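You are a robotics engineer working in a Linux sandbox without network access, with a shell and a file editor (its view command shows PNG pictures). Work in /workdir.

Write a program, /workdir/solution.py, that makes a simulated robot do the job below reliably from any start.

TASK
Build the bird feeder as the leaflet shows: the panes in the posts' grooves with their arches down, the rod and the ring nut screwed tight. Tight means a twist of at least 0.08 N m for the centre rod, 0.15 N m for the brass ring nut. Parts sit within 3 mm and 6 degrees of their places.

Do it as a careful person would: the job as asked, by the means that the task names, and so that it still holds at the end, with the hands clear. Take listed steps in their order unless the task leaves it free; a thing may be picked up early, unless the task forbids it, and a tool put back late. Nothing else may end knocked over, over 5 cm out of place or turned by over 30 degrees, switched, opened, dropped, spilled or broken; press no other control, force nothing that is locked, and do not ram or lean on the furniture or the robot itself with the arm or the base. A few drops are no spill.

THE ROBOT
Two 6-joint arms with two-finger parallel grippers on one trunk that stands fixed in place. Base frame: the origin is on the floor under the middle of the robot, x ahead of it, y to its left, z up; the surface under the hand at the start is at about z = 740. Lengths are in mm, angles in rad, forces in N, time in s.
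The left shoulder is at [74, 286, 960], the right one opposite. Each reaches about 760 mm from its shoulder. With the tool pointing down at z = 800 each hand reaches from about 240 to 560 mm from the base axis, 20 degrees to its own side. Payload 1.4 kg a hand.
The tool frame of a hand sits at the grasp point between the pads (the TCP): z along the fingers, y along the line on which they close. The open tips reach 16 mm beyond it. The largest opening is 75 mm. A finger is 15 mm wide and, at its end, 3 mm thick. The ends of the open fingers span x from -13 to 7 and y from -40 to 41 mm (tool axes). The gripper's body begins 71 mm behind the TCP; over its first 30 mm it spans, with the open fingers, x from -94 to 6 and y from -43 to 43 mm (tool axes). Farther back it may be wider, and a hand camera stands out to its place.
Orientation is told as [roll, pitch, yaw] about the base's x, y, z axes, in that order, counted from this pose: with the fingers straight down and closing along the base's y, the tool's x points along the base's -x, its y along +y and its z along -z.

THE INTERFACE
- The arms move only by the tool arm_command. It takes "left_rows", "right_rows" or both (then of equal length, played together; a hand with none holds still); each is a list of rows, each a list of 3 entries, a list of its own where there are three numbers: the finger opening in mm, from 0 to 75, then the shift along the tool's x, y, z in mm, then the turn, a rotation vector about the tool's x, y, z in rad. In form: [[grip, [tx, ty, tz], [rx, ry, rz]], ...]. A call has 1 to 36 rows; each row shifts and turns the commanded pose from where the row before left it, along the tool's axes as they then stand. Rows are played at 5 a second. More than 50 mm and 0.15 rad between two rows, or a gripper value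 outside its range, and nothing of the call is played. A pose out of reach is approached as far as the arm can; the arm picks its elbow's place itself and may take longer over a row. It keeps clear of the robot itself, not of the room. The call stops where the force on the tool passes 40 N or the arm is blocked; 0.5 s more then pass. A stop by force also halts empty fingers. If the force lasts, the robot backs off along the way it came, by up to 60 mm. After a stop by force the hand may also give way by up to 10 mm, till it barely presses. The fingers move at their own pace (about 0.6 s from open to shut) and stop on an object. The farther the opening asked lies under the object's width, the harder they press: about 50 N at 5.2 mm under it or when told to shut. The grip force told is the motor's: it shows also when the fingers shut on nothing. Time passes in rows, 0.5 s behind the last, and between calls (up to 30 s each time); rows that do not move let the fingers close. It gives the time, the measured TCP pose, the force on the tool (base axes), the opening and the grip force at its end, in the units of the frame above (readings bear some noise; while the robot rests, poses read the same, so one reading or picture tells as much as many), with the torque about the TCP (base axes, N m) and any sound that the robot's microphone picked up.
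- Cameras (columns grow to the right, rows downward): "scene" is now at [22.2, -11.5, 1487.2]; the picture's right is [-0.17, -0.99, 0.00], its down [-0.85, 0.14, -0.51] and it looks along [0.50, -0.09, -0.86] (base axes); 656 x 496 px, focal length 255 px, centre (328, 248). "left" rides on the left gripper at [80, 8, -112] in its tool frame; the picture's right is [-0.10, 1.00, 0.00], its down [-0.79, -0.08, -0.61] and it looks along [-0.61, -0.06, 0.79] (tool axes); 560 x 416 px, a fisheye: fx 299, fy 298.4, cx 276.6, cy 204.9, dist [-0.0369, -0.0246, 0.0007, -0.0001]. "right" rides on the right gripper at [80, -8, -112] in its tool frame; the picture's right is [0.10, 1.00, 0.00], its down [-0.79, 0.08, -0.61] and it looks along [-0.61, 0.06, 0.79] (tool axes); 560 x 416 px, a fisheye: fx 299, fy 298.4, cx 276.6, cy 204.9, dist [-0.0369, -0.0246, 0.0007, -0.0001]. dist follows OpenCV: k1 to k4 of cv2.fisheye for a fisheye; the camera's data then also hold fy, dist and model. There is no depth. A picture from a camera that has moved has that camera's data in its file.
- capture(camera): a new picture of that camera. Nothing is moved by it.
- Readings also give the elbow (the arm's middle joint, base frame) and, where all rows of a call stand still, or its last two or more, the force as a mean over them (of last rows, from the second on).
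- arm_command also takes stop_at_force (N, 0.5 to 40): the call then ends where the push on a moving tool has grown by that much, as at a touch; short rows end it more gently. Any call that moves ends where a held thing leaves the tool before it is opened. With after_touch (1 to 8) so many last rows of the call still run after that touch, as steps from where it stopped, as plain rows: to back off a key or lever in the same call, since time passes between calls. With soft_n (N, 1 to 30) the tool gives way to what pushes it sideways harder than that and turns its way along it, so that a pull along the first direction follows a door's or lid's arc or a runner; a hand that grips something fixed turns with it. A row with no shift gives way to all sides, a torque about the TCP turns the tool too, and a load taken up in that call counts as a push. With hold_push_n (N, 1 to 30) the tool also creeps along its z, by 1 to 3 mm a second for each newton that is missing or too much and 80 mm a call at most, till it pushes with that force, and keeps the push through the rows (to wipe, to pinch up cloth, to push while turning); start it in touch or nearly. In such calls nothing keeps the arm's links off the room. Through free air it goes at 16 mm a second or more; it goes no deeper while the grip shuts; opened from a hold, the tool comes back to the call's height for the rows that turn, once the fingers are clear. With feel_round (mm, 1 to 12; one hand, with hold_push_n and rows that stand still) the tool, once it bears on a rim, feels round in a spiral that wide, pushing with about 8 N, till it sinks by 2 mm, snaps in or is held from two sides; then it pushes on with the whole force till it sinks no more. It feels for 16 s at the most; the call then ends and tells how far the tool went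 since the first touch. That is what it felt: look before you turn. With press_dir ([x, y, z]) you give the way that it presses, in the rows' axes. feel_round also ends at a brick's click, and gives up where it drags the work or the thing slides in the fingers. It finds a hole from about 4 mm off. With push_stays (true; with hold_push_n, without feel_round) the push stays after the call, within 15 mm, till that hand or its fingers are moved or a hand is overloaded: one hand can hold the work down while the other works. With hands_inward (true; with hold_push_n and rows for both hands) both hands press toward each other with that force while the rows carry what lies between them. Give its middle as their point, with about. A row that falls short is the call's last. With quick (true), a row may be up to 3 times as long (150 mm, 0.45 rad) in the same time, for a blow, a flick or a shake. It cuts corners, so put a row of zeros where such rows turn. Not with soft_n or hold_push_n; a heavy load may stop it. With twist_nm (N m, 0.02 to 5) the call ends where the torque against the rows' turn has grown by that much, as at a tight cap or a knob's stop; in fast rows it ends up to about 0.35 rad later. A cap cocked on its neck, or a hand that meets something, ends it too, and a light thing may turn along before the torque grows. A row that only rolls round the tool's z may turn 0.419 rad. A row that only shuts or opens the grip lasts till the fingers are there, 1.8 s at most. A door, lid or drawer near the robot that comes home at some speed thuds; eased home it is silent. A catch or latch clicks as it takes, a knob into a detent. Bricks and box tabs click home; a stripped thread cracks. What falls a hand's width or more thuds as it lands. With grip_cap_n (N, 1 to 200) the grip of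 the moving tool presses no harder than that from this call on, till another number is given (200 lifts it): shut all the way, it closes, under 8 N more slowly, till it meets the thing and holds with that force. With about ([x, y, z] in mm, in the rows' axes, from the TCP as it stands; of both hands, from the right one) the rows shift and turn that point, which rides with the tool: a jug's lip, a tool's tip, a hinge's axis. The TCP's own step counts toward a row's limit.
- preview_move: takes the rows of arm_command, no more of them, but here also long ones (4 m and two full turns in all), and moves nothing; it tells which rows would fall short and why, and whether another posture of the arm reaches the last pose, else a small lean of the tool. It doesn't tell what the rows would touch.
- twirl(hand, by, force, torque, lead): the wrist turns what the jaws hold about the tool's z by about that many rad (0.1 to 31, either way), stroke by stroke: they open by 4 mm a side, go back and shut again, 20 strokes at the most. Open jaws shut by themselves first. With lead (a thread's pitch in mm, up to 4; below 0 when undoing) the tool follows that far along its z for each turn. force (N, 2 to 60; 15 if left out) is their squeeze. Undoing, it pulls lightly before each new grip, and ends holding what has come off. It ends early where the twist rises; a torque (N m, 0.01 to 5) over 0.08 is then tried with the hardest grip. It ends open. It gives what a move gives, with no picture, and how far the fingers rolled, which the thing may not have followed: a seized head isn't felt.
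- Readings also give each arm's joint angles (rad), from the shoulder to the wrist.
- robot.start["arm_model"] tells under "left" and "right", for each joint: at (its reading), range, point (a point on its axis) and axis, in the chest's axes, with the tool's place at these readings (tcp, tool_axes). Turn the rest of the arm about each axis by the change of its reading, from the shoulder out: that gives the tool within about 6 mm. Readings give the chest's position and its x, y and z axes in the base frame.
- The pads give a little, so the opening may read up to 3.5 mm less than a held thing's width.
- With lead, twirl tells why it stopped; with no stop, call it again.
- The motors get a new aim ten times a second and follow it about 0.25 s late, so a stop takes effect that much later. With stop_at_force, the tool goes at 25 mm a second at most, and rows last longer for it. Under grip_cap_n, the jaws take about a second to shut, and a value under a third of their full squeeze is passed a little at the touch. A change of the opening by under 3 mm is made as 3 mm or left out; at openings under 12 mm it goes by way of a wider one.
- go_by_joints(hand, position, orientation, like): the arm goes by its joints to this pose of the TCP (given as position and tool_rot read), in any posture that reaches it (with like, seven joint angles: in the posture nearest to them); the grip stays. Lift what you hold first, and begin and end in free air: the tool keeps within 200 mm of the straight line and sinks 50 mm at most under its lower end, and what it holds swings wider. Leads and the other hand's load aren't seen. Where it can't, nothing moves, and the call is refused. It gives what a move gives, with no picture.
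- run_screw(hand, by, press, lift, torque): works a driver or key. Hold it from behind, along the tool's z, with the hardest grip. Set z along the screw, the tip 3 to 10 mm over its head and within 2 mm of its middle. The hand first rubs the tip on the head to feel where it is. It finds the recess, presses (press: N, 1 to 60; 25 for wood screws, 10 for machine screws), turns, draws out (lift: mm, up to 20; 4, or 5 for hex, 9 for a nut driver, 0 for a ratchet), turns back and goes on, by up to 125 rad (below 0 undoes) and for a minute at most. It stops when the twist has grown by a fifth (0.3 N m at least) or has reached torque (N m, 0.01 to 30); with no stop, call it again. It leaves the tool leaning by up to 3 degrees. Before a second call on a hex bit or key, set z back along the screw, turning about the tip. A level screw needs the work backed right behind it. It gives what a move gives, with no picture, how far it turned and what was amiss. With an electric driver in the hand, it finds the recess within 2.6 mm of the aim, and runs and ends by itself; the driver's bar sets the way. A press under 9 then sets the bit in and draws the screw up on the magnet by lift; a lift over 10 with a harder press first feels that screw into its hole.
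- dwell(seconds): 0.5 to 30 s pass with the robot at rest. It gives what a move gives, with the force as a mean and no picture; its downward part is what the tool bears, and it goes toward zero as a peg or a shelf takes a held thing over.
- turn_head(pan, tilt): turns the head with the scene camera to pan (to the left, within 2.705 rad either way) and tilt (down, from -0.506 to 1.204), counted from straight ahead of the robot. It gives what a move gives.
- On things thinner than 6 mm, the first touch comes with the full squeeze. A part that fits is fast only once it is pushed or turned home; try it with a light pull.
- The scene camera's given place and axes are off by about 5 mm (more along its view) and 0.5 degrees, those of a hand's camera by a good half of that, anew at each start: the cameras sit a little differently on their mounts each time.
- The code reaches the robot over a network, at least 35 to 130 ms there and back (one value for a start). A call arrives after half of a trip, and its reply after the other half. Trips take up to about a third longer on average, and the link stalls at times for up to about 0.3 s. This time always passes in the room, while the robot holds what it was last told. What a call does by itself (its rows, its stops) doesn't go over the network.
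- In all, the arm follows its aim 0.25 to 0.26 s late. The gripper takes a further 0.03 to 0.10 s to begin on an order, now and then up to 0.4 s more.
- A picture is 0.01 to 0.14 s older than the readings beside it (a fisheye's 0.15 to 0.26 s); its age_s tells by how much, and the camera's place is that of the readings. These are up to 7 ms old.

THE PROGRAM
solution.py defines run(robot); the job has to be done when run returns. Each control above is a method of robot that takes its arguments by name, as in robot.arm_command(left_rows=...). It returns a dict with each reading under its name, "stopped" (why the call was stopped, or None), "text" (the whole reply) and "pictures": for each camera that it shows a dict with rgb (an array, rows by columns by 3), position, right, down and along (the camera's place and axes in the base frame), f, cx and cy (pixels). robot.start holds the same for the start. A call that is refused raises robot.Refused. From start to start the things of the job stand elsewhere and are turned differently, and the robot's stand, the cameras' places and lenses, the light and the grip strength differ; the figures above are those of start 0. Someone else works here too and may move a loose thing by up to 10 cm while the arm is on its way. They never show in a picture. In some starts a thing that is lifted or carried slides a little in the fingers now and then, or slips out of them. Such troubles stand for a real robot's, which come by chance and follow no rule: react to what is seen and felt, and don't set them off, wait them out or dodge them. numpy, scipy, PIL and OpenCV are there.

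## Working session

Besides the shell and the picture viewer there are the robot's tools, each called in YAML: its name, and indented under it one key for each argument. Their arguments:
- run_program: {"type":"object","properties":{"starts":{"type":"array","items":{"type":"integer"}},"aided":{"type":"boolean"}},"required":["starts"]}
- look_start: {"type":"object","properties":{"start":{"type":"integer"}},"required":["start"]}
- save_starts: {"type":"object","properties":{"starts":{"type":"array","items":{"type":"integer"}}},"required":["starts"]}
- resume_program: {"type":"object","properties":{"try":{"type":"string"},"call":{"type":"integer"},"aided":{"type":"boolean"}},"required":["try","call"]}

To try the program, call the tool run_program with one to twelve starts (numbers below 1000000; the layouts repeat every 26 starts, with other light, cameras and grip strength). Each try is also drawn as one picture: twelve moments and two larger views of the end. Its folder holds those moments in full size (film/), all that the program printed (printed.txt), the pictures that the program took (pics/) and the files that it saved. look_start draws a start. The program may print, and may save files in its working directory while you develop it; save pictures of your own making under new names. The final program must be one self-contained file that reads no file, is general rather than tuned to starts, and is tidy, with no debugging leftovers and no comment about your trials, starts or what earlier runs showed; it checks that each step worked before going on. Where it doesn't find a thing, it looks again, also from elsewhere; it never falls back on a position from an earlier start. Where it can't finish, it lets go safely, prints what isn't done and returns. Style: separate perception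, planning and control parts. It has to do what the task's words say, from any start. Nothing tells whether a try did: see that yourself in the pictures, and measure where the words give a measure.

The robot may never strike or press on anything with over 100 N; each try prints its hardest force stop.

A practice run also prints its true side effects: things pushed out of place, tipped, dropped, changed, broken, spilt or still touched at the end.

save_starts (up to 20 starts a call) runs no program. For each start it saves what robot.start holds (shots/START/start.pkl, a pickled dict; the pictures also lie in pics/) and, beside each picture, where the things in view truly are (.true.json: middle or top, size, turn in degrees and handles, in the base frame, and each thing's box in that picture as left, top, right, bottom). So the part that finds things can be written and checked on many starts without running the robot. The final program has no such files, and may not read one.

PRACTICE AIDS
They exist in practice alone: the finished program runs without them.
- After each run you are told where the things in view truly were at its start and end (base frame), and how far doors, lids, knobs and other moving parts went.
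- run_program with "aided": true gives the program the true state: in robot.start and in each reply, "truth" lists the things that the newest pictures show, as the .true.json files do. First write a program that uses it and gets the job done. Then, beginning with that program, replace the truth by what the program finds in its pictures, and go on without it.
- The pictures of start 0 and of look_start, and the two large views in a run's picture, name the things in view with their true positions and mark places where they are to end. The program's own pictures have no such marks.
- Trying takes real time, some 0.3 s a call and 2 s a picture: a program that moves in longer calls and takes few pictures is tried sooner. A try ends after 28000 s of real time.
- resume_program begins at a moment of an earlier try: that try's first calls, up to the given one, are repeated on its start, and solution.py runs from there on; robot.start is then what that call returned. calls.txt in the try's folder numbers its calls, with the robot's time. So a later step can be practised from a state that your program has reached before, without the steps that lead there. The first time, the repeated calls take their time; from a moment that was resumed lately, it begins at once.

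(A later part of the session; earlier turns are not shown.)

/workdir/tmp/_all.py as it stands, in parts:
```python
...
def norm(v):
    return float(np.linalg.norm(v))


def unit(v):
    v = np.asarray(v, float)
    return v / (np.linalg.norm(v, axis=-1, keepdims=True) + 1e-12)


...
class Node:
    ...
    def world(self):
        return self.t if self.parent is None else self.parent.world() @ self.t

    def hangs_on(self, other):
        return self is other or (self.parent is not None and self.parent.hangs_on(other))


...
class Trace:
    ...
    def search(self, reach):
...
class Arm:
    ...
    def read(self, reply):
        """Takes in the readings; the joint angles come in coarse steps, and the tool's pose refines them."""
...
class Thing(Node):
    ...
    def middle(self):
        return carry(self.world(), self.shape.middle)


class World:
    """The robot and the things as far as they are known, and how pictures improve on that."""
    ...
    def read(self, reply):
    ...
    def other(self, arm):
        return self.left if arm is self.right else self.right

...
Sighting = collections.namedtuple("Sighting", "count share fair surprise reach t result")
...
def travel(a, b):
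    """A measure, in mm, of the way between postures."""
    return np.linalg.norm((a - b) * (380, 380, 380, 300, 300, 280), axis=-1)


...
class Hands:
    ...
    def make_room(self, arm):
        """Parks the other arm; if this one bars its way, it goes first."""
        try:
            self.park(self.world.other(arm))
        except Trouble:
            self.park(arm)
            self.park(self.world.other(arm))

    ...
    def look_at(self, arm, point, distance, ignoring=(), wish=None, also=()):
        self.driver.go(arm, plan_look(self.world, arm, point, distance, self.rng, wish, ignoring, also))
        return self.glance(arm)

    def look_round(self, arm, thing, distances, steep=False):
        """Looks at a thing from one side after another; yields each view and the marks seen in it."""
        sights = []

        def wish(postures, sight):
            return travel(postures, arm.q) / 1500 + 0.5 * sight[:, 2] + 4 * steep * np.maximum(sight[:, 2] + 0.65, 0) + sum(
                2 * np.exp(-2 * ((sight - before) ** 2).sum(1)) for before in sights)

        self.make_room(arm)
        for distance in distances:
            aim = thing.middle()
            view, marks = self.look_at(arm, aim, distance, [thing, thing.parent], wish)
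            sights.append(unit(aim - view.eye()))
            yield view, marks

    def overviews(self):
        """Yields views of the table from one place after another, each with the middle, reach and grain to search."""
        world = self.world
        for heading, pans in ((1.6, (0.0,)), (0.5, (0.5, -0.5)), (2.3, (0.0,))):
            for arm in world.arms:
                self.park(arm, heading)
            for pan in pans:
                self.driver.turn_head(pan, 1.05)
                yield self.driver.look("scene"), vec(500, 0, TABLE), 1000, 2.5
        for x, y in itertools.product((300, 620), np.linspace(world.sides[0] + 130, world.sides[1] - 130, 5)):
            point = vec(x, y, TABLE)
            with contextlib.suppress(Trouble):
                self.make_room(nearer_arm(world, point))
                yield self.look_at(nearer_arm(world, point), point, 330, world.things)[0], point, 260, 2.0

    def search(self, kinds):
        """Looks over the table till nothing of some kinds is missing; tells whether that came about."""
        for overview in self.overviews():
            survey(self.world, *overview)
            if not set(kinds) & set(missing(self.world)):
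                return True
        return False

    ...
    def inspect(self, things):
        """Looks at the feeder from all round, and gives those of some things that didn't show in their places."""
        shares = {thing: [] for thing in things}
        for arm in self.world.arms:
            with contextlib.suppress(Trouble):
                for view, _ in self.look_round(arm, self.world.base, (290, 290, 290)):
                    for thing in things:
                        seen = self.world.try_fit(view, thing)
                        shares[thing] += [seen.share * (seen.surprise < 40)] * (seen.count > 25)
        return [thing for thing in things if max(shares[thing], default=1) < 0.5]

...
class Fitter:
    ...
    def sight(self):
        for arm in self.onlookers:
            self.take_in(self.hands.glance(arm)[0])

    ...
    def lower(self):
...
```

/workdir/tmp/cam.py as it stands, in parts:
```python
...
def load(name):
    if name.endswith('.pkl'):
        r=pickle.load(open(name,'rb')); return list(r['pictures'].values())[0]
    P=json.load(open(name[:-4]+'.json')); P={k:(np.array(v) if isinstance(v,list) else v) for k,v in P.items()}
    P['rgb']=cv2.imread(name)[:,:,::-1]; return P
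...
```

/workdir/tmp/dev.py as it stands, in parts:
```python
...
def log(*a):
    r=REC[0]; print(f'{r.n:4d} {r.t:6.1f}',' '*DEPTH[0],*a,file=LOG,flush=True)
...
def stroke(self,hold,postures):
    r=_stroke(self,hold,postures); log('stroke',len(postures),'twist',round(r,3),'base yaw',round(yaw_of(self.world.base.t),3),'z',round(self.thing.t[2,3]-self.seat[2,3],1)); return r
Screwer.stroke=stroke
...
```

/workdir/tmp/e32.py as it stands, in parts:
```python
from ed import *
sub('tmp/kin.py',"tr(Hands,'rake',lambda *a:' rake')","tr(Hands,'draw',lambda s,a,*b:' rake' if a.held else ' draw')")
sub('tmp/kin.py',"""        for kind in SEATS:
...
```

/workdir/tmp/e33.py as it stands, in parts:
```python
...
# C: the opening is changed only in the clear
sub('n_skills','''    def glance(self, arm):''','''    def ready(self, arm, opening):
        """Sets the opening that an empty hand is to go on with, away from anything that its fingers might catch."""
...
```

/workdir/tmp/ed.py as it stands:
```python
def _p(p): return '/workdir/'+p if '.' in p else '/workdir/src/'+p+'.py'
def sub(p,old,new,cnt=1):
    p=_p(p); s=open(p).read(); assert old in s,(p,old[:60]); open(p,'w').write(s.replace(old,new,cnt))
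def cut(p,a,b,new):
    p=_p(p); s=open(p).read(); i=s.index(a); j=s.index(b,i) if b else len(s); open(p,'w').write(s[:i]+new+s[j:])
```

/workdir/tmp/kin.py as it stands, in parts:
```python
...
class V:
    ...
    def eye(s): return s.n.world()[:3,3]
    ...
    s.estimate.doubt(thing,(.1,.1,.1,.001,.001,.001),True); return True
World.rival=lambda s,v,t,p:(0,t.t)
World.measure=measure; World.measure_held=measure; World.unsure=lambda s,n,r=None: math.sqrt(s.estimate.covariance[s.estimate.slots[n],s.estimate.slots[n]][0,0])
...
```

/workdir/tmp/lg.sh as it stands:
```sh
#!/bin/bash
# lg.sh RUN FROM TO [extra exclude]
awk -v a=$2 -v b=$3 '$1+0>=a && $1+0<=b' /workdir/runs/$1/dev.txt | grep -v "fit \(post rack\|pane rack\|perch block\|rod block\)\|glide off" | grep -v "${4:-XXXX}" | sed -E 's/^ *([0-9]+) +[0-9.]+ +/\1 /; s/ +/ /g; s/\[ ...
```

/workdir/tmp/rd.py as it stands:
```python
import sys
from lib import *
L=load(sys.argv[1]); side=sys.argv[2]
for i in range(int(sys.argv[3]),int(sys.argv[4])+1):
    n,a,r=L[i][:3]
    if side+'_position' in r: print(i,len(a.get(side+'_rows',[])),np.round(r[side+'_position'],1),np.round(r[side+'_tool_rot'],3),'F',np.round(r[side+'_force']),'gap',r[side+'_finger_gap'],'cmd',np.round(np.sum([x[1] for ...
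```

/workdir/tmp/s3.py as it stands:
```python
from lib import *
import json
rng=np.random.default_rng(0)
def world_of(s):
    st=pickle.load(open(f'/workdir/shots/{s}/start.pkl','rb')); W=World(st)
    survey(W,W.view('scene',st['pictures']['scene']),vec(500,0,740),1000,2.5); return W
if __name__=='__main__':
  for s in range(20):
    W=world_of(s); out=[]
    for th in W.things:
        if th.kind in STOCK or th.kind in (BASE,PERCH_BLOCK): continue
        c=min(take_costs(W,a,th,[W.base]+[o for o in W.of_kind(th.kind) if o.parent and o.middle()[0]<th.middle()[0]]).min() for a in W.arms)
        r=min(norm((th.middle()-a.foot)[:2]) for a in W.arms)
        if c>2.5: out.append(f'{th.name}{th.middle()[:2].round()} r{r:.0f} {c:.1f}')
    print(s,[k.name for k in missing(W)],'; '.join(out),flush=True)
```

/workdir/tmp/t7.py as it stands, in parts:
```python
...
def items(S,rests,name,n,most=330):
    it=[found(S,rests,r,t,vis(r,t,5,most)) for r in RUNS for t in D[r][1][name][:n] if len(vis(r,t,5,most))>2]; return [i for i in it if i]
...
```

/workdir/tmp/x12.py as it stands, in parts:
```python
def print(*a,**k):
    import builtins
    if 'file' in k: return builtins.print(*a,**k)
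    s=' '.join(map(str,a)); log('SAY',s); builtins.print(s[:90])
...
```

View /workdir/runs/033_start42/film.png

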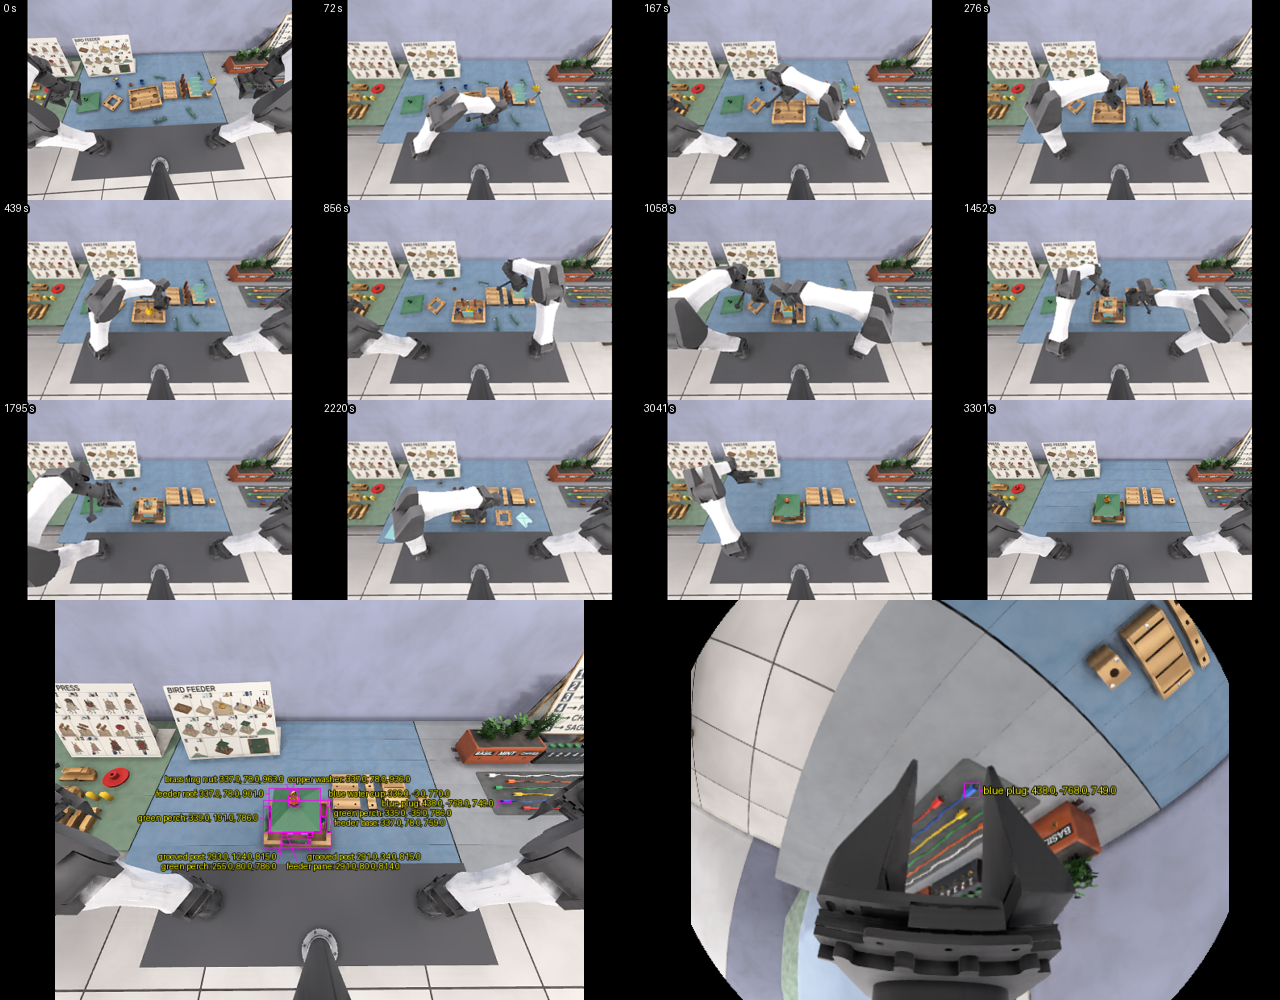

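```bash
cd /workdir/tmp; cat > f3.py <<'EOF'
import sys,re,glob,collections
for d in sorted(sum([glob.glob(f'../runs/{a}*/dev.txt') for a in sys.argv[1:]],[])):
    L=open(d).read().split('\n'); i=0
    while i<len(L):
        m=re.search(r' inspect \((.*)\)',L[i])
        if m:
            names=m.group(1).split(','); j=i+1; rows=[]
            while j<len(L) and 'INSPECT' not in L[j] and 'track_down' not in L[j] and 'SAY' not in L[j] and re.search(r'fit|READY',L[j]): j+=1
            by=collections.defaultdict(list)
            for l in L[i+1:j]:
                f=re.search(r'^ *(\d+) .* fit (\w+) \w n(\d+) sh([\d.]+)/([\d.]+) su(\d+)',l)
                if f and f.group(2) in names: by[int(f.group(1))].append((f.group(2),int(f.group(3)),float(f.group(4)),int(f.group(6))))
            print(d.split('/')[2],L[i][:5],L[j][12:].strip()[:60])
            if '-v' in sys.argv:
                for n,r in by.items(): print('   ',n,' '.join(f'{a[:2]}{c}:{int(s*100)}' for a,c,s,u in r))
        i+=1
EOF
python3 f3.py 033 -v; grep "SHOWN\|READY\|SAY\|CHECKP" ../runs/033_start42/dev.txt | tail -32 | cut -c1-120
```

```text
033_start42  898  INSPECT -> (frame,cup)
    901 pe87:85 pe53:75 pe71:84 cu29:37
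    903 pe84:80 pe32:61 pe24:73 cu6:25
    906 pe87:84 pe89:68 pe40:63 cu35:59
    908 pe86:83 pe3:0 pe39:69 pe87:76 cu29:56
    910 pe86:72 pe5:0 pe39:69 pe87:75 cu28:50
033_start42  931  INSPECT -> (post,post,cup)
    933 po26:38 po19:24 po53:56 pa4:40 pa2:25 pe5:0 pe86:80 pe34:78 pe84:79 cu26:66
    935 po47:4 po35:83 pa15:62 pa10:62 pe89:83 pe68:64 pe45:73 cu26:44
    937 po30:22 po39:28 po41:51 pa2:25 pa5:45 pa2:25 pe7:0 pe86:83 pe30:72 pe87:73 cu23:41
    940 po37:56 po29:17 po3:0 pa13:57 pa3:11 pe90:86 pe59:77 pe68:69 cu33:41
    942 po31:78 po47:8 po21:63 pa16:64 pa10:50 pa2:25 pe89:78 pe68:78 pe40:72 cu29:46
    944 po42:77 po18:21 po23:52 pa7:54 pa2:12 pe89:72 pe40:80 pe61:70 cu25:35
033_start42 1371  INSPECT -> ()
    1374 po26:50 po30:53 po56:85 pa7:54 pa15:71 pa7:54 pe87:76 pe71:79 pe45:76 cu33:64
    1376 po33:31 po78:82 po47:66 po65:63 pa26:81 pa37:86 pa29:83 pa23:79 pe59:89 pe89:82 pe6:8 pe75:91 cu7:46 cu71:90
    1378 po103:69 po74:60 po64:24 po80:83 pa24:80 pa25:81 pa26:78 pa48:89 pe41:70 pe84:92 pe89:91 pe47:77 cu55:90
    1381 po43:65 po61:75 po78:81 po16:45 pa38:84 pa34:82 pa22:79 pa37:79 pe82:82 pe67:77 pe89:74 cu71:90
    1383 po20:69 po40:76 po40:76 po11:28 pa2:25 pa12:67 pa7:46 pe89:79 pe41:72 pe71:69 cu21:48
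    1385 po55:87 po31:41 po69:59 po26:25 pa8:56 pa20:77 pa7:38 pe86:75 pe8:50 pe77:81 pe38:59 cu33:62
033_start42 1432  INSPECT -> ()
    1434 pe88:91 pe67:73 pe71:81 cu30:56
    1436 pe87:82 pe72:78 pe60:77 cu34:45
    1438 pe5:18 pe87:75 pe34:80 pe86:80 cu32:55
    1441 fr49:64 fr48:63 pe87:83 pe69:60 pe44:48 cu33:51
    1443 pe86:72 pe8:21 pe36:74 pe86:82 cu27:52
    1445 fr54:57 fr54:57 pe87:84 pe86:72 pe42:60 cu33:54
1013 2044.7  CHECKPOINT post
1036 2093.7  CHECKPOINT post
1048 2120.1  SAY Trying again: the post wasn't seen in front of the fingers
1056 2141.1  SAY Trying again: the post wasn't seen in front of the fingers
1069 2172.9  SAY Trying again: the pane wasn't seen in front of the fingers
1077 2193.8  SAY Trying again: the pane wasn't seen in front of the fingers
1101 2249.2  CHECKPOINT post
1114 2285.6  SAY Trying again: the post wasn't seen in front of the fingers
1168 2409.7     SHOWN post 0.76
1177 2417.1  CHECKPOINT post
1178 2424.6       READY parks right
1187 2446.2  SAY Trying again: the fingers shut to 0 mm on the post
1230 2548.2     SHOWN post 0.85
1239 2555.9  CHECKPOINT post
1269 2620.9     SHOWN pane 0.88
1284 2638.5  CHECKPOINT pane
1312 2696.7     SHOWN pane 0.89
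1327 2713.1  CHECKPOINT pane
1328 2720.7       READY parks left
1356 2774.2     SHOWN pane 0.9
1371 2790.3  CHECKPOINT pane
1402 2849.4     SHOWN frame 0.79
1411 2857.0  CHECKPOINT frame
1422 2875.0  SAY Trying again: the left arm stopped: stopped in row 7 (left hand): the held thing left the tool; the com
1467 2958.4     SHOWN roof 0.95
1482 2973.8  CHECKPOINT roof
1502 3012.8     SHOWN washer 0.81
1511 3020.8  CHECKPOINT washer
1545 3088.7     SHOWN nut 0.76
1553 3106.9     READY parks left
1620 3295.8  CHECKPOINT nut
1621 3300.6  SAY calls 1621 sim 3301 wait 3630 cpu 161
```

```bash
cd /workdir/tmp; python3 - <<'EOF'
from ed import *
cut('n_skills','    def look_round(self','    def overviews','''    def look_round(self, arm, thing, distances, steep=False, above=0.0):
        """Looks at a thing, or at what stands on it, from one side after another; yields each view and its marks."""
        sights, ignoring = [], [other for other in self.world.things if other.hangs_on(thing)] + [thing.parent]

        def wish(postures, sight):
            return travel(postures, arm.q) / 1500 + 0.5 * sight[:, 2] + 4 * steep * np.maximum(sight[:, 2] + 0.65, 0) + sum(
                2 * np.exp(-2 * ((sight - before) ** 2).sum(1)) for before in sights)

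        self.make_room(arm)
        for distance in distances:
            aim = thing.middle() + above * Z
            view, marks = self.look_at(arm, aim, distance, ignoring, wish)
            sights.append(unit(aim - view.eye()))
            yield view, marks

''')
sub('n_skills','self.world.base, (290, 290, 290)):','self.world.base, (270, 270, 270), above=70):')
sub('tmp/kin.py','World.rival=','Fitter.check_hold=lambda s:0; World.try_fit=lambda s,*a,**k: Sighting(99,1,1,0,0,None,None)\nWorld.rival=')
EOF
grep -n "def hangs_on" -A4 ../src/*.py; for s in 35 30 33; do grep -n "SAY" ../runs/032_start$s/dev.txt | cut -c1-130; done; n=$(grep "pane is stuck" ../runs/032_start35/dev.txt | head -1 | awk '{print $1}'); ./lg.sh 032_start35 $((n-12)) $((n+25)) "fit base\|rack\|block" | cut -c1-160 | head -60
```

```text
../src/d_vision.py:16:    def hangs_on(self, other):
../src/d_vision.py-17-        return self is other or (self.parent is not None and self.parent.hangs_on(other))
../src/d_vision.py-18-
../src/d_vision.py-19-
../src/d_vision.py-20-def relative(node, reference):
915: 473  942.1  SAY Trying again: the pane is stuck
948: 489  981.3  SAY Trying again: out of the right arm's reach
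954: 491  987.6  SAY Trying again: the right arm stopped: stopped in row 17 (right hand): the held thing left the tool; the comman
988: 506 1029.9  SAY Trying again: out of the right arm's reach
1320: 668 1330.8  SAY Trying again: the perch sticks on its way down
1500: 772 1527.8  SAY Trying again: the left arm stopped: stopped in row 5 (left hand): the held thing left the tool; the commande
1772: 999 1964.4  SAY calls 999 sim 1964 wait 5854 cpu 118
257: 227  573.5  SAY Trying again: the rod doesn't get tight
519: 398  933.3  SAY Trying again: the cup sticks on its way down
1472: 868 1805.3  SAY Trying again: the perch wasn't seen in front of the fingers
2067:1226 2449.1  SAY calls 1226 sim 2449 wait 7066 cpu 150
1131: 586 1113.5  SAY Trying again: the perch wasn't seen in front of the fingers
1152: 595 1130.9  SAY Trying again: the fingers shut to 0 mm on the perch
1197: 614 1174.2  SAY Trying again: no clear way for the left arm
1329: 687 1326.2  SAY Trying again: the left arm stopped: out of reach
2304:1229 2208.2  SAY calls 1229 sim 2208 wait 7253 cpu 140
462 fit pane L n17 sh0.74/0.77 su0 d[0 0.1 0 ][-1 1 -5]
462 fit post L n45 sh0.45/0.60 su0 d[0.2 0.1 -0.1][-0 0 4]
462 fit post L n63 sh0.72/0.65 su0 d[-0.1 0 0 ][-0 -0 -16]
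463 fit pane R n15 sh0.71/0.77 su2 d[0 -0.5 0.3][6 4 14]
463 fit post R n49 sh0.84/0.81 su2 d[0.5 -0.2 0 ][1 0 -10]
463 fit post R n47 sh0.74/0.73 su4 d[0.1 -0.2 -0.2][-0 -2 27]
463 -> None h 0.4 err[0.41 0.16][5 5 6] bias[-1.4 0.2 -0.4]
463 CHECKPOINT pane
463 advance
463 install (pane)
463 bring pane ([-0 -45 25])
463 take right[31 0 100]z[-0.56 0 -0.83] pane
464 close_on right[31 0 100]z[-0.56 0 -0.83] pane
466 fit pane R n50 sh0.89/0.81 su2 d[0 0.6 -0 ][-22 -0 0]
469 grip (0,200.00) right tcp[575.1 -330.8 844.3] gap2.9 F 51.6 M -0.01 -0.75 spring 0.18
471 let_go right 3.60 14
472 grip (17.60) right tcp[575.2 -330.8 849 ] gap17.7 F 0.0 M -0.43 0.0 spring -0.04
473 TROUBLE the pane is stuck
473 SAY Trying again: the pane is stuck
473 advance
473 find pane
477 LIKELY pane 2 shots share 0.83 merit 133 lead 122 [578 -361 793] [0 -0.06 1 ]
483 LIKELY pane 5 shots share 0.89 merit 308 lead 218 [578 -361 793] [-0.01 -0.06 1 ]
483 install (pane)
483 bring pane ([-0 -45 25])
483 take right[31 0 100]z[-0.56 0 -0.83] pane
483 close_on right[31 0 100]z[-0.56 0 -0.83] pane
485 fit pane R n50 sh0.71/0.65 su16 d[-0.2 2.6 -0.1][1 1 -58]
489 grip (0,200.00) right tcp[574.6 -332.7 852.6] gap2.0 F 52.0 M 0.0 0.05 spring 0.0
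489 TROUBLE out of the right arm's reach
489 SAY Trying again: out of the right arm's reach
489 advance
489 install (pane)
489 bring pane ([-0 -45 25])
489 hand_over right [0.11 -0.14 2.27 -0.16 1.55 1.65] left[-18 0 100]z[0.68 0 -0.73]
491 TROUBLE the right arm stopped: stopped in row 17 (right hand): the held thing left the tool; the commanded pose is n
491 SAY Trying again: the right arm stopped: stopped in row 17 (right hand): the held thing left the tool; the commanded
491 advance
491 find pane
495 LIKELY pane 2 shots share 0.77 merit 96 lead 36 [578 -362 793] [0.01 -0.05 1 ]
```

```bash
cd /workdir/tmp; grep -n "glide off" ../runs/032_start35/dev.txt | awk -F: '{print $2}' | awk '$1>=464 && $1<=530' | cut -c1-100; python3 rd.py 032_start35 right 466 472 | cut -c1-220; ./lg.sh 032_start35 496 530 "fit" | cut -c1-160 | head -40; grep -n "def grasp_costs" -A32 ../src/j_grasp.py; grep -n "def plan_take" -A32 ../src/j_grasp.py
```

```text
 468  935.3        glide off [-0.4  0.1  0.8] [-2.  2.  1.]
 470  938.2       glide off [ -1.5  -2.  -29.8] [ 62.  25. -19.]
 471  939.6       glide off [-0.5  0.1  2.6] [36. -0. -7.]
 473  942.1        glide off [1.  1.6 2.7] [ 2. -6.  3.]
 488  980.3        glide off [-9.4 -2.7 10. ] [-14.  53.   3.]
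 506 1029.9         glide off [21.8  5.9  0.5] [  29. -117.   -2.]
 513 1044.7        glide off [-1.5  0.4 -0.5] [-3. 11. -0.]
 515 1047.6       glide off [-0.8 -1.1  0.4] [-0.  3.  2.]
467 3 [ 579.2 -322.   857.9] [-0.136  0.581  1.541] F [ 3.  1. -1.] gap 15.1 cmd [ 2.7  3.5 15.5] 
468 4 [ 581.1 -332.7  844.9] [-0.145  0.58   1.543] F [ 3.  2. -1.] gap 15.1 cmd [ 1.2  0.  18.6] 
469 1 [ 579.2 -332.9  845. ] [-0.152  0.576  1.52 ] F [2. 3. 0.] gap 2.9 cmd [0. 0. 0.] 
470 6 [ 578.  -334.8  851.2] [-0.12   0.515  1.52 ] F [-2. -3. -8.] gap 2.3 cmd [ 20.9  -2.7 -31.7] 
471 4 [ 578.7 -332.7  847.6] [-0.152  0.539  1.515] F [3. 0. 1.] gap 2.6 cmd [-23.1   5.   29.3] 
472 1 [ 579.2 -332.8  849.6] [-0.157  0.558  1.515] F [-1. -1.  0.] gap 17.7 cmd [0. 0. 0.] 
501 LIKELY pane 5 shots share 0.86 merit 259 lead 186 [578 -362 793] [-0 -0.06 1 ]
501 install (pane)
501 bring pane ([-0 -45 25])
501 take right[31 0 100]z[-0.56 0 -0.83] pane
501 close_on right[31 0 100]z[-0.56 0 -0.83] pane
504 let_go right 15.10
505 grip (23.10) right tcp[576.7 -307.7 874 ] gap22.9 F 0.2 M -0.01 0.01 spring 0.06
506 TROUBLE out of the right arm's reach
506 SAY Trying again: out of the right arm's reach
506 advance
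506 install (pane)
506 bring pane ([-0 -45 25])
506 find pane right
508 take right[21 -0 101]z[-0.56 0 -0.83] pane
508 close_on right[21 -0 101]z[-0.56 0 -0.83] pane
514 grip (0,200.00) right tcp[576.5 -340.4 843.6] gap2.0 F 51.4 M 0.03 0.03 spring -0.02
517 approach
521 -> None h 137.6 err[9.99 -2.9 ][-4 -46 -0] bias[0 0 0]
521 descend 117.50
522 -> None h 118.6 err[-1.22 -0.58][1 -3 3] bias[0.7 0.4 0 ]
522 align 102.50 [0 0]
527 -> None h 103.3 err[-0.13 0.52][5 -5 2] bias[1.1 1.6 1.8]
527 probe 100.00
530 -> True h 95.3 err[-0.2 1.31][5 -3 3] bias[1.1 1.6 1.8]
530 run_in_grooves
530 descend 90.00
40:def grasp_costs(arm, room, kind, t, grasps, gaps, rise, past_it=True):
41-    """The cost of each grasp for taking or leaving a thing at pose t, from where it is lifted by rise.
42-
43-    The hand has to come in along its z with the given gap, clear of all else and, with past_it, of the thing.
44-    """
45-    tools, gaps = (t @ grasps).reshape(-1, 4, 4), np.broadcast_to(gaps, grasps.shape[:-2]).ravel()
46-    stages = [tools, tools @ shift(0, 0, -BACK_OFF), moved_by(tools, rise * Z)]
47-    stages += [moved_by(tools, height * Z) for height in np.arange(35, rise - 10, 35)]
48-    postures, margins = arm.inverse(stages, 1)
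49-    costs = strain(margins.min(0))
50-    with_thing = Room(room.nodes + [Node(t, None, kind.shape)]) if past_it else room
51-    for i, stage in enumerate(postures):
52-        rows = np.flatnonzero(np.isfinite(costs))
53-        if len(rows):
54-            cost = tightness((with_thing if i < 2 else room).clearance(arm, stage[rows], gaps[rows]))
55-            costs[rows] += cost if i == 0 else 0.3 * cost
56-    return costs.reshape(grasps.shape[:-2])
57-
58-
59-def all_grasps(kind):
60-    """A kind's grasps in each of its spins."""
61-    return kind.spins[:, None] @ kind.grasps
62-
63-
64-def take_costs(world, thing, without=()):
65-    """The cost of each of a thing's grasps for each arm, and the lean that they call for: none, if there is a choice."""
66-    kind, room, choices = thing.kind, still_room(world, (thing, *without)), []
67-    neighbours = Room([node for node in room.nodes if not node.hangs_on(thing.parent)])
68-    for lean in (0.0, 0.09, -0.09) if kind is PANE else (0.0,):
69-        grasps = all_grasps(kind) @ turn(X * lean)
70-        costs = np.array([grasp_costs(arm, room, kind, thing.world(), grasps, kind.widths + TAKE_GAP, thing.depth + LIFT)
71-                          for arm in world.arms])
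72-        for arm, table in zip(world.arms, costs):
200:def plan_take(world, thing, seats, rng):
201-    """How to take a thing: so that it can go straight to a seat, else by a hand-over, else anyhow. None if not at all."""
202-    kind = thing.kind
203-    takes, lean = take_costs(world, thing)
204-
205-    def hold(choice):
206-        return Hold(world.arms[choice[0]], all_grasps(kind)[choice[1:]], kind.widths[choice[2]], lean, kind.presses[choice[2]])
207-
208-    if not np.isfinite(takes).any():
209-        return None
210-    if seats:
211-        wishes = np.array([seating_options(world, arm, thing, seats) for arm in world.arms])
212-        direct = takes + wishes[:, None]
213-        if direct.min() < 4.5:
214-            return hold(cheapest(direct))
215-        choices = [(direct.min(), cheapest(direct))]
216-        onward = [relay_options(world, arm, thing, wish) for arm, wish in zip(world.arms, wishes)][::-1]
217-        varied = takes + rng.uniform(0, 0.5, takes.shape) + np.minimum(onward, 9)[:, None]
218-        for choice in zip(*np.unravel_index(np.argsort(varied, None)[:min(6, np.isfinite(takes).sum())], takes.shape)):
219-            over = plan_hand_over(world, thing, hold(choice), wishes[1 - choice[0]], rng)
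220-            if over:
221-                choices.append((takes[choice] + over[0], choice))
222-        if np.isfinite(min(choices, key=first)[0]):
223-            return hold(min(choices, key=first)[1])
224-        takes += np.where(np.isfinite(wishes.min(1)), 0, 2)[:, None, None]
225-    return hold(cheapest(takes))
226-
227-
228-def plan_rough_take(world, thing, rng):
229-    """A rough hold on a thing that lies within easy reach but where none of its grasps has room; or None."""
230-    kind, t, room, count = thing.kind, thing.world(), still_room(world, [thing]), 30000
231-    index, changes = rng.choice(np.flatnonzero(kind.presses == 0), count), rng.uniform(-1, 1, (count, 4))
232-    askew = turned_by(pose(), changes[:, :3] * (0.55, 0.15, 0.45), vec(1, 0, 13))
```

```bash
cd /workdir/tmp; grep "stroke\|SAY\|tighten\|start \|CHECKP" ../runs/032_start30/dev.txt | awk '$1<300' | cut -c1-100 | awk '{printf "%s | ", $0; if (NR%2==0) print ""}' | sed 's/  */ /g; s/base yaw//g' | head -40; ./lg.sh 032_start33 590 690 "fit\|grip" | cut -c1-140 | head -50; grep -n misses ../src/*.py
```

```text
 21 59.3 CHECKPOINT step | 60 131.5 CHECKPOINT step | 
 84 175.2 start [ 0. 0. 29.6] | 89 189.8 tighten | 
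 97 215.4 stroke 44 twist 0.031  1.573 z 4.1 | 102 229.8 stroke 44 twist 0.045  1.573 z 3.6 | 
 107 244.6 stroke 44 twist -0.011  1.573 z 3.1 | 113 259.9 stroke 44 twist 0.035  1.573 z 2.3 | 
 118 274.8 stroke 44 twist 0.068  1.573 z 1.5 | 123 289.1 stroke 44 twist 0.018  1.572 z 0.9 | 
 129 305.4 stroke 44 twist 0.029  1.572 z 0.2 | 134 319.8 stroke 44 twist 0.019  1.572 z -0.0 | 
 139 334.2 stroke 44 twist -0.011  1.572 z -0.3 | 144 348.6 stroke 44 twist -0.009  1.572 z -0.2 | 
 150 364.0 stroke 44 twist 0.071  1.572 z -0.1 | 156 379.4 stroke 44 twist 0.02  1.572 z -0.3 | 
 161 393.8 stroke 44 twist 0.042  1.572 z 0.1 | 167 409.2 stroke 44 twist 0.09  1.572 z -0.2 | 
 173 424.6 stroke 44 twist 0.041  1.572 z -0.3 | 178 439.0 stroke 44 twist 0.079  1.572 z -0.3 | 
 183 453.8 stroke 44 twist 0.056  1.572 z -0.4 | 188 468.3 stroke 44 twist 0.068  1.572 z -0.5 | 
 193 482.7 stroke 44 twist 0.06  1.572 z -0.2 | 198 497.1 stroke 44 twist 0.077  1.572 z -0.4 | 
 204 512.9 stroke 44 twist 0.077  1.572 z -0.3 | 209 527.7 stroke 44 twist 0.031  1.572 z -0.5 | 
 214 542.1 stroke 44 twist 0.047  1.572 z -0.3 | 219 556.5 stroke 44 twist 0.075  1.572 z -0.2 | 
 224 571.1 stroke 44 twist 0.032  1.572 z -0.1 | 227 573.5 SAY Trying again: the rod doesn't get tight | 
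 227 573.5 tighten | 234 591.2 stroke 44 twist 0.098  1.572 z -0.5 | 
 239 605.7 stroke 44 twist 0.036  1.571 z -0.0 | 244 620.1 stroke 44 twist 0.045  1.571 z -0.1 | 
 249 634.5 stroke 44 twist 0.117  1.571 z -0.2 | 254 648.9 stroke 44 twist 0.028  1.571 z -0.3 | 
 260 664.3 stroke 44 twist 0.099  1.571 z -0.0 | 265 679.3 stroke 44 twist 0.072  1.571 z -0.0 | 
 271 694.9 stroke 44 twist 0.081  1.571 z -0.2 | 277 710.3 stroke 44 twist 0.099  1.571 z -0.0 | 
 282 724.9 stroke 44 twist 0.059  1.571 z -0.0 | 288 740.4 stroke 44 twist 0.111  1.571 z -0.2 | 
 294 755.8 stroke 44 twist 0.129  1.571 z 0.1 | 296 758.0 CHECKPOINT rod | 
593 let_go right 10.30
595 TROUBLE the fingers shut to 0 mm on the perch
595 SAY Trying again: the fingers shut to 0 mm on the perch
595 advance
595 find perch
595 track_down perch
599 LIKELY perch 2 shots share 0.79 merit 116 lead 49 [472 -309 752] [-0 0.84 0.55]
605 LIKELY perch 5 shots share 0.86 merit 287 lead 419 [472 -309 752] [0 0.84 0.54]
605 install (perch,perch,perch)
605 bring perch ([0 83 39])
605 take right[-35 14 12]z[-0 -0.7 -0.72] perch
605 close_on right[-35 14 12]z[-0 -0.7 -0.72] perch
613 hand_over right [0.55 0.23 1.7 0.89 1.69 0.94] left[18 -3 30]z[0 0.31 -0.95]
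614 close_on left[18 -3 30]z[0 0.31 -0.95] perch
614 TROUBLE no clear way for the left arm
614 SAY Trying again: no clear way for the left arm
614 advance
614 install (perch,perch,perch)
614 bring perch ([0 83 39],[-0 -83 39],[113 -0 39])
614 hand_over right [0.14 0.09 1.71 1.05 1.32 0.66] left[16 -7 27]z[-0 0.71 -0.71]
615 close_on left[16 -7 27]z[-0 0.71 -0.71] perch
620 let_go right 9.40
623 approach
628 -> None h 41.7 err[-0.53 -1.04][-8 -10 -17] bias[0 0 0]
628 descend 28.50
629 -> None h 28.7 err[-0.38 1.05][-1 4 -4] bias[0.2 -0.6 0 ]
629 align 13.50 [0 0]
637 -> None h 13.7 err[0.14 0.03][-2 -2 -3] bias[1.3 -1.6 -0.2]
637 probe 11.00
640 -> False h 8.1 err[-0.07 0.39][-1 -2 -1] bias[1.3 -1.6 -0.2]
640 stir 11.00 1.00
643 -> True h 5.3 err[0.47 -0.58][-5 4 3] bias[1.3 -1.6 -0.2]
643 descend 0.00
644 -> None h 0.1 err[0.15 -0.56][-2 1 0] bias[1.3 -1.2 -0.2]
645 leave
645 let_go left 11.80
649 -> None h -0.0 err[0.52 0.2 ][-2 -4 -2] bias[1.3 -1.2 -0.2]
649 CHECKPOINT perch
649 advance
649 install (perch,perch)
649 bring perch ([0 83 39])
649 find perch right
652 take right[-25 14 20]z[0.72 -0.7 0 ] perch
652 close_on right[-25 14 20]z[0.72 -0.7 0 ] perch
660 hand_over right [0.66 0.63 1.72 -0.61 0.6 -1.61] left[20 4 31]z[-0.39 -0.28 -0.88]
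661 close_on left[20 4 31]z[-0.39 -0.28 -0.88] perch
666 let_go right 11.20
669 hand_over left [1.06 0.66 1.47 0.25 1.69 -0.46] right[-22 -3 30]z[0.39 0.28 -0.88]
671 close_on right[-22 -3 30]z[0.39 0.28 -0.88] perch
676 let_go left 11.50
../src/h_lost.py:38:        self.misses = self.CELL * np.minimum(cv2.distanceTransform(1 - mask, cv2.DIST_L2, 3), self.FAR / self.CELL)
../src/h_lost.py:39:        self.misses[~self.seen] *= self.UNSEEN
../src/h_lost.py:47:        return self.misses[row, column]
../src/m_drive.py:87:        """Glides through free air; by as much as the arm misses the pose, this move and later ones are put right."""
../src/n_skills.py:35:        self.rng, self.misses = np.random.default_rng(0), collections.Counter()
../src/n_skills.py:146:        least = max(0.45 - 0.12 * self.misses[thing], 0.2)
../src/n_skills.py:165:        self.misses[thing] += 1
../src/n_skills.py:166:        often = self.misses[thing] % 3 == 0 if self.world.holder(thing) else self.misses[thing] > 1
../src/o_fit.py:107:        if self.shown < (0.45 if self.kind in (CUP, NUT) else 0.6) - 0.08 * self.hands.misses[self.thing]:
```

```bash
cd /workdir/tmp; cat > f4.py <<'EOF'
import sys,re,glob,numpy as np
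for d in sorted(sum([glob.glob(f'../runs/{a}*/dev.txt') for a in sys.argv[1:]],[])):
    out=[]; cur=None; F=0; last=None
    for l in open(d):
        if ' tighten' in l: cur=[]; out.append(cur)
        m=re.search(r'grip \((\S+)\) (\w+) .*gap([\d.]+) F ([\d.]+) M (\S+) (\S+) spring (\S+)',l)
        if m:
            if m.group(1)=='0': F=float(m.group(4)); g=float(m.group(3)); side=m.group(2)[0]
            else: last=(float(m.group(5))-float(m.group(6)),float(m.group(7)))
        m=re.search(r'stroke (\d+) twist (\S+)',l)
        if m and cur is not None: cur.append((float(m.group(2)),F,g,side,*last))
    for c in out:
        if c: print(d.split('/')[2][4:],c[-1][3],'F%.0f g%.1f'%c[-1][1:3],'M %.3f S %.3f'%(np.mean([x[4] for x in c[-3:]]),np.mean([x[5] for x in c[-3:]])),' '.join('%d'%round(100*x[0]) for x in c))
EOF
python3 f4.py 032 | sort -k4,4 | cut -c1-170
```

```text
start32 r F54 g12.5 M 0.123 S 0.113 0 2 3 2 -1 1 0 -1 2 8 12 11 13
start39 r F59 g12.5 M 0.130 S 0.140 3 2 0 3 4 -2 -1 0 2 11 14 15
start34 l F57 g12.6 M 0.157 S 0.163 1 0 5 3 -2 4 2 1 4 -2 14 13 21
start40 l F54 g12.6 M 0.123 S 0.167 1 1 2 2 5 -3 4 3 6 2 24 18
start27 l F56 g12.7 M 0.090 S 0.137 4 0 3 2 4 1 0 0 2 2 9 7 12 10 11
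start33 r F56 g12.7 M 0.133 S 0.087 -2 2 -1 1 1 5 2 -3 -4 0 17 17
start42 l F50 g12.7 M 0.133 S 0.120 4 2 0 1 2 1 2 2 2 0 17 20
start30 r F60 g12.8 M 0.040 S 0.060 3 4 -1 4 7 2 3 2 -1 -1 7 2 4 9 4 8 6 7 6 8 8 3 5 8 3
start30 r F60 g12.8 M 0.070 S 0.130 10 4 4 12 3 10 7 8 10 6 11 13
start31 l F56 g12.8 M 0.197 S 0.097 1 1 3 1 2 -1 1 3 4 0 14 14 17
start35 l F52 g12.8 M 0.103 S 0.137 -2 2 1 4 2 2 2 3 5 1 10 10 17
start41 l F53 g12.9 M 0.120 S 0.107 0 -1 -2 -1 3 4 2 3 0 4 13 17
start43 l F55 g13.0 M 0.117 S 0.180 3 0 0 2 0 1 2 1 5 1 12 20 12
start32 r F54 g24.6 M 0.213 S 0.157 4 1 1 -1 6 -2 4 4 3 2 26 27
start41 l F53 g24.8 M 0.187 S 0.247 -1 0 4 6 2 3 4 3 5 1 28 36
start27 l F56 g24.9 M 0.213 S 0.220 4 1 0 2 6 0 4 3 1 6 14 44
start35 r F52 g24.9 M 0.217 S 0.303 1 1 0 2 2 1 2 -1 1 3 3 6 1 3 2 0 -1 1 2 3 0 0 1 3 15 36 27
start39 r F59 g24.9 M 0.190 S 0.257 -1 3 2 3 0 3 1 0 3 3 -2 -2 3 0 0 0 5 2 0 3 -1 2 1 3 2 5 21 41
start34 l F57 g25.0 M 0.223 S 0.233 2 2 2 0 0 7 2 1 4 1 29 37
start33 r F55 g25.1 M 0.293 S 0.227 3 -4 -1 5 4 1 -1 -3 2 3 5 2 5 4 4 5 0 1 2 0 2 1 -1 7 2 2 -1 2 4 8 3 2 2 3 1 0 4 14 20 29 28 29 26 23 26 27 30 30 27 26 24 22 19 26 22 
start30 r F60 g25.2 M 0.360 S 0.297 4 4 1 0 2 -4 2 4 2 1 3 2 -1 2 3 -2 6 3 3 2 5 2 0 4 5 4 0 0 4 -3 0 4 12 27 36 36 28
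start31 l F55 g25.2 M 0.300 S 0.357 2 4 1 2 3 2 3 0 0 1 1 1 4 2 3 0 -2 4 6 1 1 3 4 12 34 52
start40 l F54 g25.2 M 0.207 S 0.200 9 4 3 4 8 4 2 1 6 1 18 43
```

```bash
cd /workdir/tmp; ./lg.sh 032_start30 84 125 "zzz" | cut -c1-150 | head -50; ls ../runs/032_start30/dv | awk '$1>"0175" && $1<"0200"' | tr '\n' ' '; ls ../runs/032_start32/dv | awk '$1>"0110" && $1<"0160"' | tr '\n' ' '; python3 - <<'EOF'
import pickle
f=open('/workdir/runs/032_start30/log.pkl','rb'); n=0
while n<300:
    x=pickle.load(f)
    t=x[2].get('text','')
    if 'sound' in t.lower() or 'crack' in t.lower() or 'click' in t.lower(): print(n,[l for l in t.split('\n') if 'sound' in l.lower() or 'crack' in l or 'click' in l][:2])
    n+=1
EOF
```

```text
84 -> None h 4.6 err[0.34 -0.04][-2 -2 -2] bias[1.6 -0.2 0.8]
84 start [0 0 29.6]
87 let_go right 13.80 12.00
88 grip (25.80) right tcp[339.2 -2.5 920.5] gap25.8 F 0.1 M 0.02 -0.01 spring 0.0
89 tighten
92 fit base R n372 sh0.98/0.94 su1 d[0.4 0.8 -0.1][1 -1 0]
92 fit rod R n136 sh0.75/0.65 su1 d[-0.4 -0.3 -0.2][-3 3 0]
94 grip (0) right tcp[339.7 -5.5 917 ] gap12.6 F 59.8 M -0.01 -0.02 spring -0.01
96 grip (36.00) right tcp[338.7 -5.5 916.5] gap35.5 F 0.0 M 0.02 -0.01 spring 0.03
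97 stroke 44 twist 0.031 base yaw 1.573 z 4.1
98 fit base R n358 sh0.94/0.89 su2 d[-0.7 -0.7 0.2][-0 0 -1]
98 fit rod R n136 sh0.73/0.69 su0 d[0.2 0.1 0.1][1 -2 54]
99 grip (0) right tcp[340.4 -6.5 917.9] gap12.8 F 60.0 M -0.02 -0.03 spring -0.01
101 grip (36.00) right tcp[337.2 -4.6 917.5] gap35.9 F 0.1 M 0.06 -0.03 spring -0.0
102 stroke 44 twist 0.045 base yaw 1.573 z 3.6
103 fit base R n360 sh0.95/0.91 su4 d[-1 -0.8 -0.1][-0 0 -2]
103 fit rod R n136 sh0.74/0.64 su1 d[0 -0.1 0 ][-2 0 207]
104 grip (0) right tcp[341.7 -6.6 917.4] gap12.8 F 59.4 M -0.01 -0.01 spring -0.01
106 grip (36.00) right tcp[336.7 -3.5 916.6] gap35.7 F 0.1 M -0.03 0.03 spring 0.04
107 stroke 44 twist -0.011 base yaw 1.573 z 3.1
108 fit base R n358 sh0.97/0.93 su3 d[-1 -0.5 -0.1][0 2 -2]
108 fit rod R n136 sh0.70/0.59 su6 d[0.6 -0 -0.3][1 -4 -46]
110 grip (0) right tcp[341.5 -6.5 915.4] gap12.8 F 60.5 M 0.0 0.07 spring 0.0
112 grip (36.00) right tcp[336 -2.2 914.8] gap35.9 F 0.1 M 0.06 -0.02 spring -0.01
113 stroke 44 twist 0.035 base yaw 1.573 z 2.3
114 fit base R n358 sh0.95/0.91 su0 d[-0.1 -0.3 -0.1][-1 -1 0]
114 fit rod R n136 sh0.72/0.60 su2 d[0.2 -0.1 -0.2][-2 -1 -8]
115 grip (0) right tcp[341.8 -7.5 915 ] gap12.8 F 60.1 M 0.01 0.0 spring 0.02
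117 grip (36.00) right tcp[337.6 -4.2 913.6] gap35.7 F 0.1 M 0.01 -0.02 spring 0.11
118 stroke 44 twist 0.068 base yaw 1.573 z 1.5
119 fit base R n357 sh0.93/0.88 su3 d[-0.8 -0.7 0.1][-2 1 -3]
119 fit rod R n134 sh0.75/0.65 su2 d[-0.1 -0.3 -0.1][2 0 -31]
120 grip (0) right tcp[341.6 -6.9 913.7] gap12.8 F 60.0 M -0.01 -0.05 spring -0.0
122 grip (36.00) right tcp[336.4 -3.5 913.6] gap35.7 F 0.1 M 0.04 0.05 spring 0.05
123 stroke 44 twist 0.018 base yaw 1.572 z 0.9
124 fit base R n359 sh0.95/0.91 su1 d[-0.1 -0.2 -0.2][-1 -0 -3]
124 fit rod R n136 sh0.72/0.66 su3 d[0.4 0.2 -0.1][-1 -2 169]
0179.jpg 0184.jpg 0189.jpg 0194.jpg 0199.jpg 0113.jpg 0119.jpg 0124.jpg 0130.jpg 0135.jpg 0141.jpg 0146.jpg 0151.jpg 0156.jpg 
```

```bash
cd /workdir/tmp; python3 - <<'EOF'
import re,glob,numpy as np
for d in sorted(glob.glob('../runs/032*/dev.txt')):
    a=[];b=[];on=0
    for l in open(d):
        if ' tighten' in l: on=1
        if 'CHECKPOINT rod' in l: break
        m=re.search(r'grip \((\S+)\) (\w+) tcp\[(.*?)\]',l)
        if on and m: (a if m.group(1)=='0' else b).append(np.array(m.group(3).split(),float))
    n=min(len(a),len(b)); a=np.array(a[:n]);b=np.array(b[:n])
    print(d.split('/')[2],n,'begin',a[-4:].mean(0).round(1),'end-begin',(b-a)[-4:].mean(0).round(1),np.linalg.norm((b-a)[-4:].mean(0)).round(1))
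EOF
grep -n "def plan_stroke" -A26 ../src/j_grasp.py; grep -n "def plan_screwing" -A16 ../src/j_grasp.py; cat ../src/c_robot.py | head -60
```

```text
032_start27 15 begin [323.5 101.8 913.4] end-begin [ 2.1  2.3 -0.5] 3.1
032_start30 37 begin [341.3  -6.9 912.9] end-begin [-2.6  1.5 -0.7] 3.1
032_start31 13 begin [336.5  26.2 912.7] end-begin [ 1.4  3.  -0.2] 3.4
032_start32 13 begin [324.3  -6.  913.2] end-begin [-2.4  1.6  0. ] 2.9
032_start33 12 begin [339.6  20.3 913.8] end-begin [-3.4  3.  -0.3] 4.5
032_start34 13 begin [322.    1.5 912.9] end-begin [ 0.3  0.3 -0.4] 0.6
032_start35 13 begin [334.6  -3.5 911.8] end-begin [1.8 2.7 0. ] 3.3
032_start39 12 begin [327.3  -2.4 913.9] end-begin [-2.   1.8 -0. ] 2.7
032_start40 12 begin [339.4  83.1 913.8] end-begin [ 1.   0.9 -0.5] 1.4
032_start41 12 begin [323.3  54.  912.6] end-begin [ 2.   0.9 -0.2] 2.2
032_start42 12 begin [336.7  77.8 912. ] end-begin [ 0.3  1.7 -0.1] 1.8
032_start43 13 begin [323.7  49.2 912.3] end-begin [3.1 3.4 0.6] 4.6
112:def plan_stroke(room, arm, thing, tool, gap):
113-    """The postures that turn a tool clockwise round an upright thing, as far as it goes."""
114-    angles = np.arange(0, 3.5, STROKE_STEP)
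115-    postures, margins = arm.inverse([spun(tool, thing.world()[:3, 3], -angle) for angle in angles])
116-    clear = room.clearance(arm, postures, gap)
117-    bad = (margins < 0.031) | (clear < min(1, clear[0] - 1)) | np.r_[False, np.abs(np.diff(postures, axis=0)).max(1) > 0.5]
118-    return postures[:max(bad.argmax(), 1)] if bad.any() else postures
119-
120-
121-def plan_screwing(world, thing):
122-    """The hold on a thing that stands on its thread from which the longest strokes can be made."""
123-    thread, room, choices = thing.kind.thread, still_room(world, [thing]), []
124-    for arm, spin in itertools.product(world.arms, spins(24)):
125-        tool = thing.world() @ spin @ thread.grasp
126-        postures = plan_stroke(room, arm, thing, tool, thread.width + TURN_GAP)
127-        cost = 3 * strain(arm.room(postures)).max() + 5 * (arm.inverse(tool @ shift(0, 0, -BACK_OFF))[1] < 0.01)
128-        if len(postures) > 6 and np.isfinite(cost):
129-            choices.append((cost - len(postures), Hold(arm, spin @ thread.grasp, thread.width)))
130-    if not choices:
131-        raise Trouble("no way to turn the " + thing.name)
132-    return min(choices, key=first)[1]
133-
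134-
135-def arm_nodes(arm, q, gap):
136-    """An arm's parts as they would stand in some posture."""
137-    frames = arm.frames(q[None])
138-    parts = hand_parts(arm, frames[6], gap) + [(arm.joints[i].shape, frames[i]) for i in (1, 2, 3)]
121:def plan_screwing(world, thing):
122-    """The hold on a thing that stands on its thread from which the longest strokes can be made."""
123-    thread, room, choices = thing.kind.thread, still_room(world, [thing]), []
124-    for arm, spin in itertools.product(world.arms, spins(24)):
125-        tool = thing.world() @ spin @ thread.grasp
126-        postures = plan_stroke(room, arm, thing, tool, thread.width + TURN_GAP)
127-        cost = 3 * strain(arm.room(postures)).max() + 5 * (arm.inverse(tool @ shift(0, 0, -BACK_OFF))[1] < 0.01)
128-        if len(postures) > 6 and np.isfinite(cost):
129-            choices.append((cost - len(postures), Hold(arm, spin @ thread.grasp, thread.width)))
130-    if not choices:
131-        raise Trouble("no way to turn the " + thing.name)
132-    return min(choices, key=first)[1]
133-
134-
135-def arm_nodes(arm, q, gap):
136-    """An arm's parts as they would stand in some posture."""
137-    frames = arm.frames(q[None])


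FINGERTIP = ((-4.5, 0, 16), (7, 0, 16))


def finger_shape(side):
    """A finger, with its pad in the plane y = 0."""
    s = Shape("dark")
    sections = [(16, -4.5, 2.5), (-14.5, -29, 6.7), (-51.6, -58, 22.2), (-62, -90, 22.5)]
    for grain, pair in zip((4, 8, 12), zip(sections, sections[1:])):
        s.grain = grain
        s.solid([(x, side * y, z) for z, back, thick in pair for x in (back, 7) for y in (0, thick)])
    outer = [(7, side * 1.6, 14), (7, side * 6.7, -14.5), (7, side * 22.2, -51.6)]
    inner = [(-4.5, 0, 16), (-26.4, side * 0.4, -10), (-40, side * 0.7, -30)]
    for a, b in zip(outer, outer[1:]):
        s.line(a, b, X, side * Y + 0.2 * Z, SKIN, 3)
    for a, b in zip(inner, inner[1:]):
        s.line(a, b, -side * Y, Z - X, SKIN, 3)
    return s.done()


def gripper_shape():
    s = Shape("dark", 11)
    s.box((-94, -43, -98), (7, 43, -62))
    s.grain = 18
    s.cone(shift(-44, 0, 0), -200, 30, -98, 30, None)
    return s.done()


def camera_shape(side):
    """A hand camera's case and bracket, in the tool's frame."""
    s = Shape("dark", 10)
    case = pose((82, side * 8, -114.5), rot(Y * -0.66))
    s.solid(carry(case, list(itertools.product((-12, 12), (-12, 12), (-22, 0)))))
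    s.solid([(x, y + dy, z + dz) for x, y, z in ((-16, 0, -124), (85, side * 8, -124))
             for dy in (-6, 6) for dz in (-6, 6)])
    return s.done()


def limb_shape(*rods):
    """A link of an arm, made of round rods, each given by its two ends and its radius."""
    s = Shape("dark", 26)
    for a, b, radius in rods:
        s.cone(pose(a, rotation_onto(Z, vec(*b) - a)), 0, radius, norm(vec(*b) - a), radius, None)
    return s.done()


def plate_shape():
    """The plate that the arms stand on, with their feet."""
    s = Shape("dark")
    s.box((-200, -440, 787), (172, 440, 860))
    for side in (-1, 1):
        s.cone(shift(60, side * 300, 0), 857, 50, 900, 50, None)
    return s.done()
```

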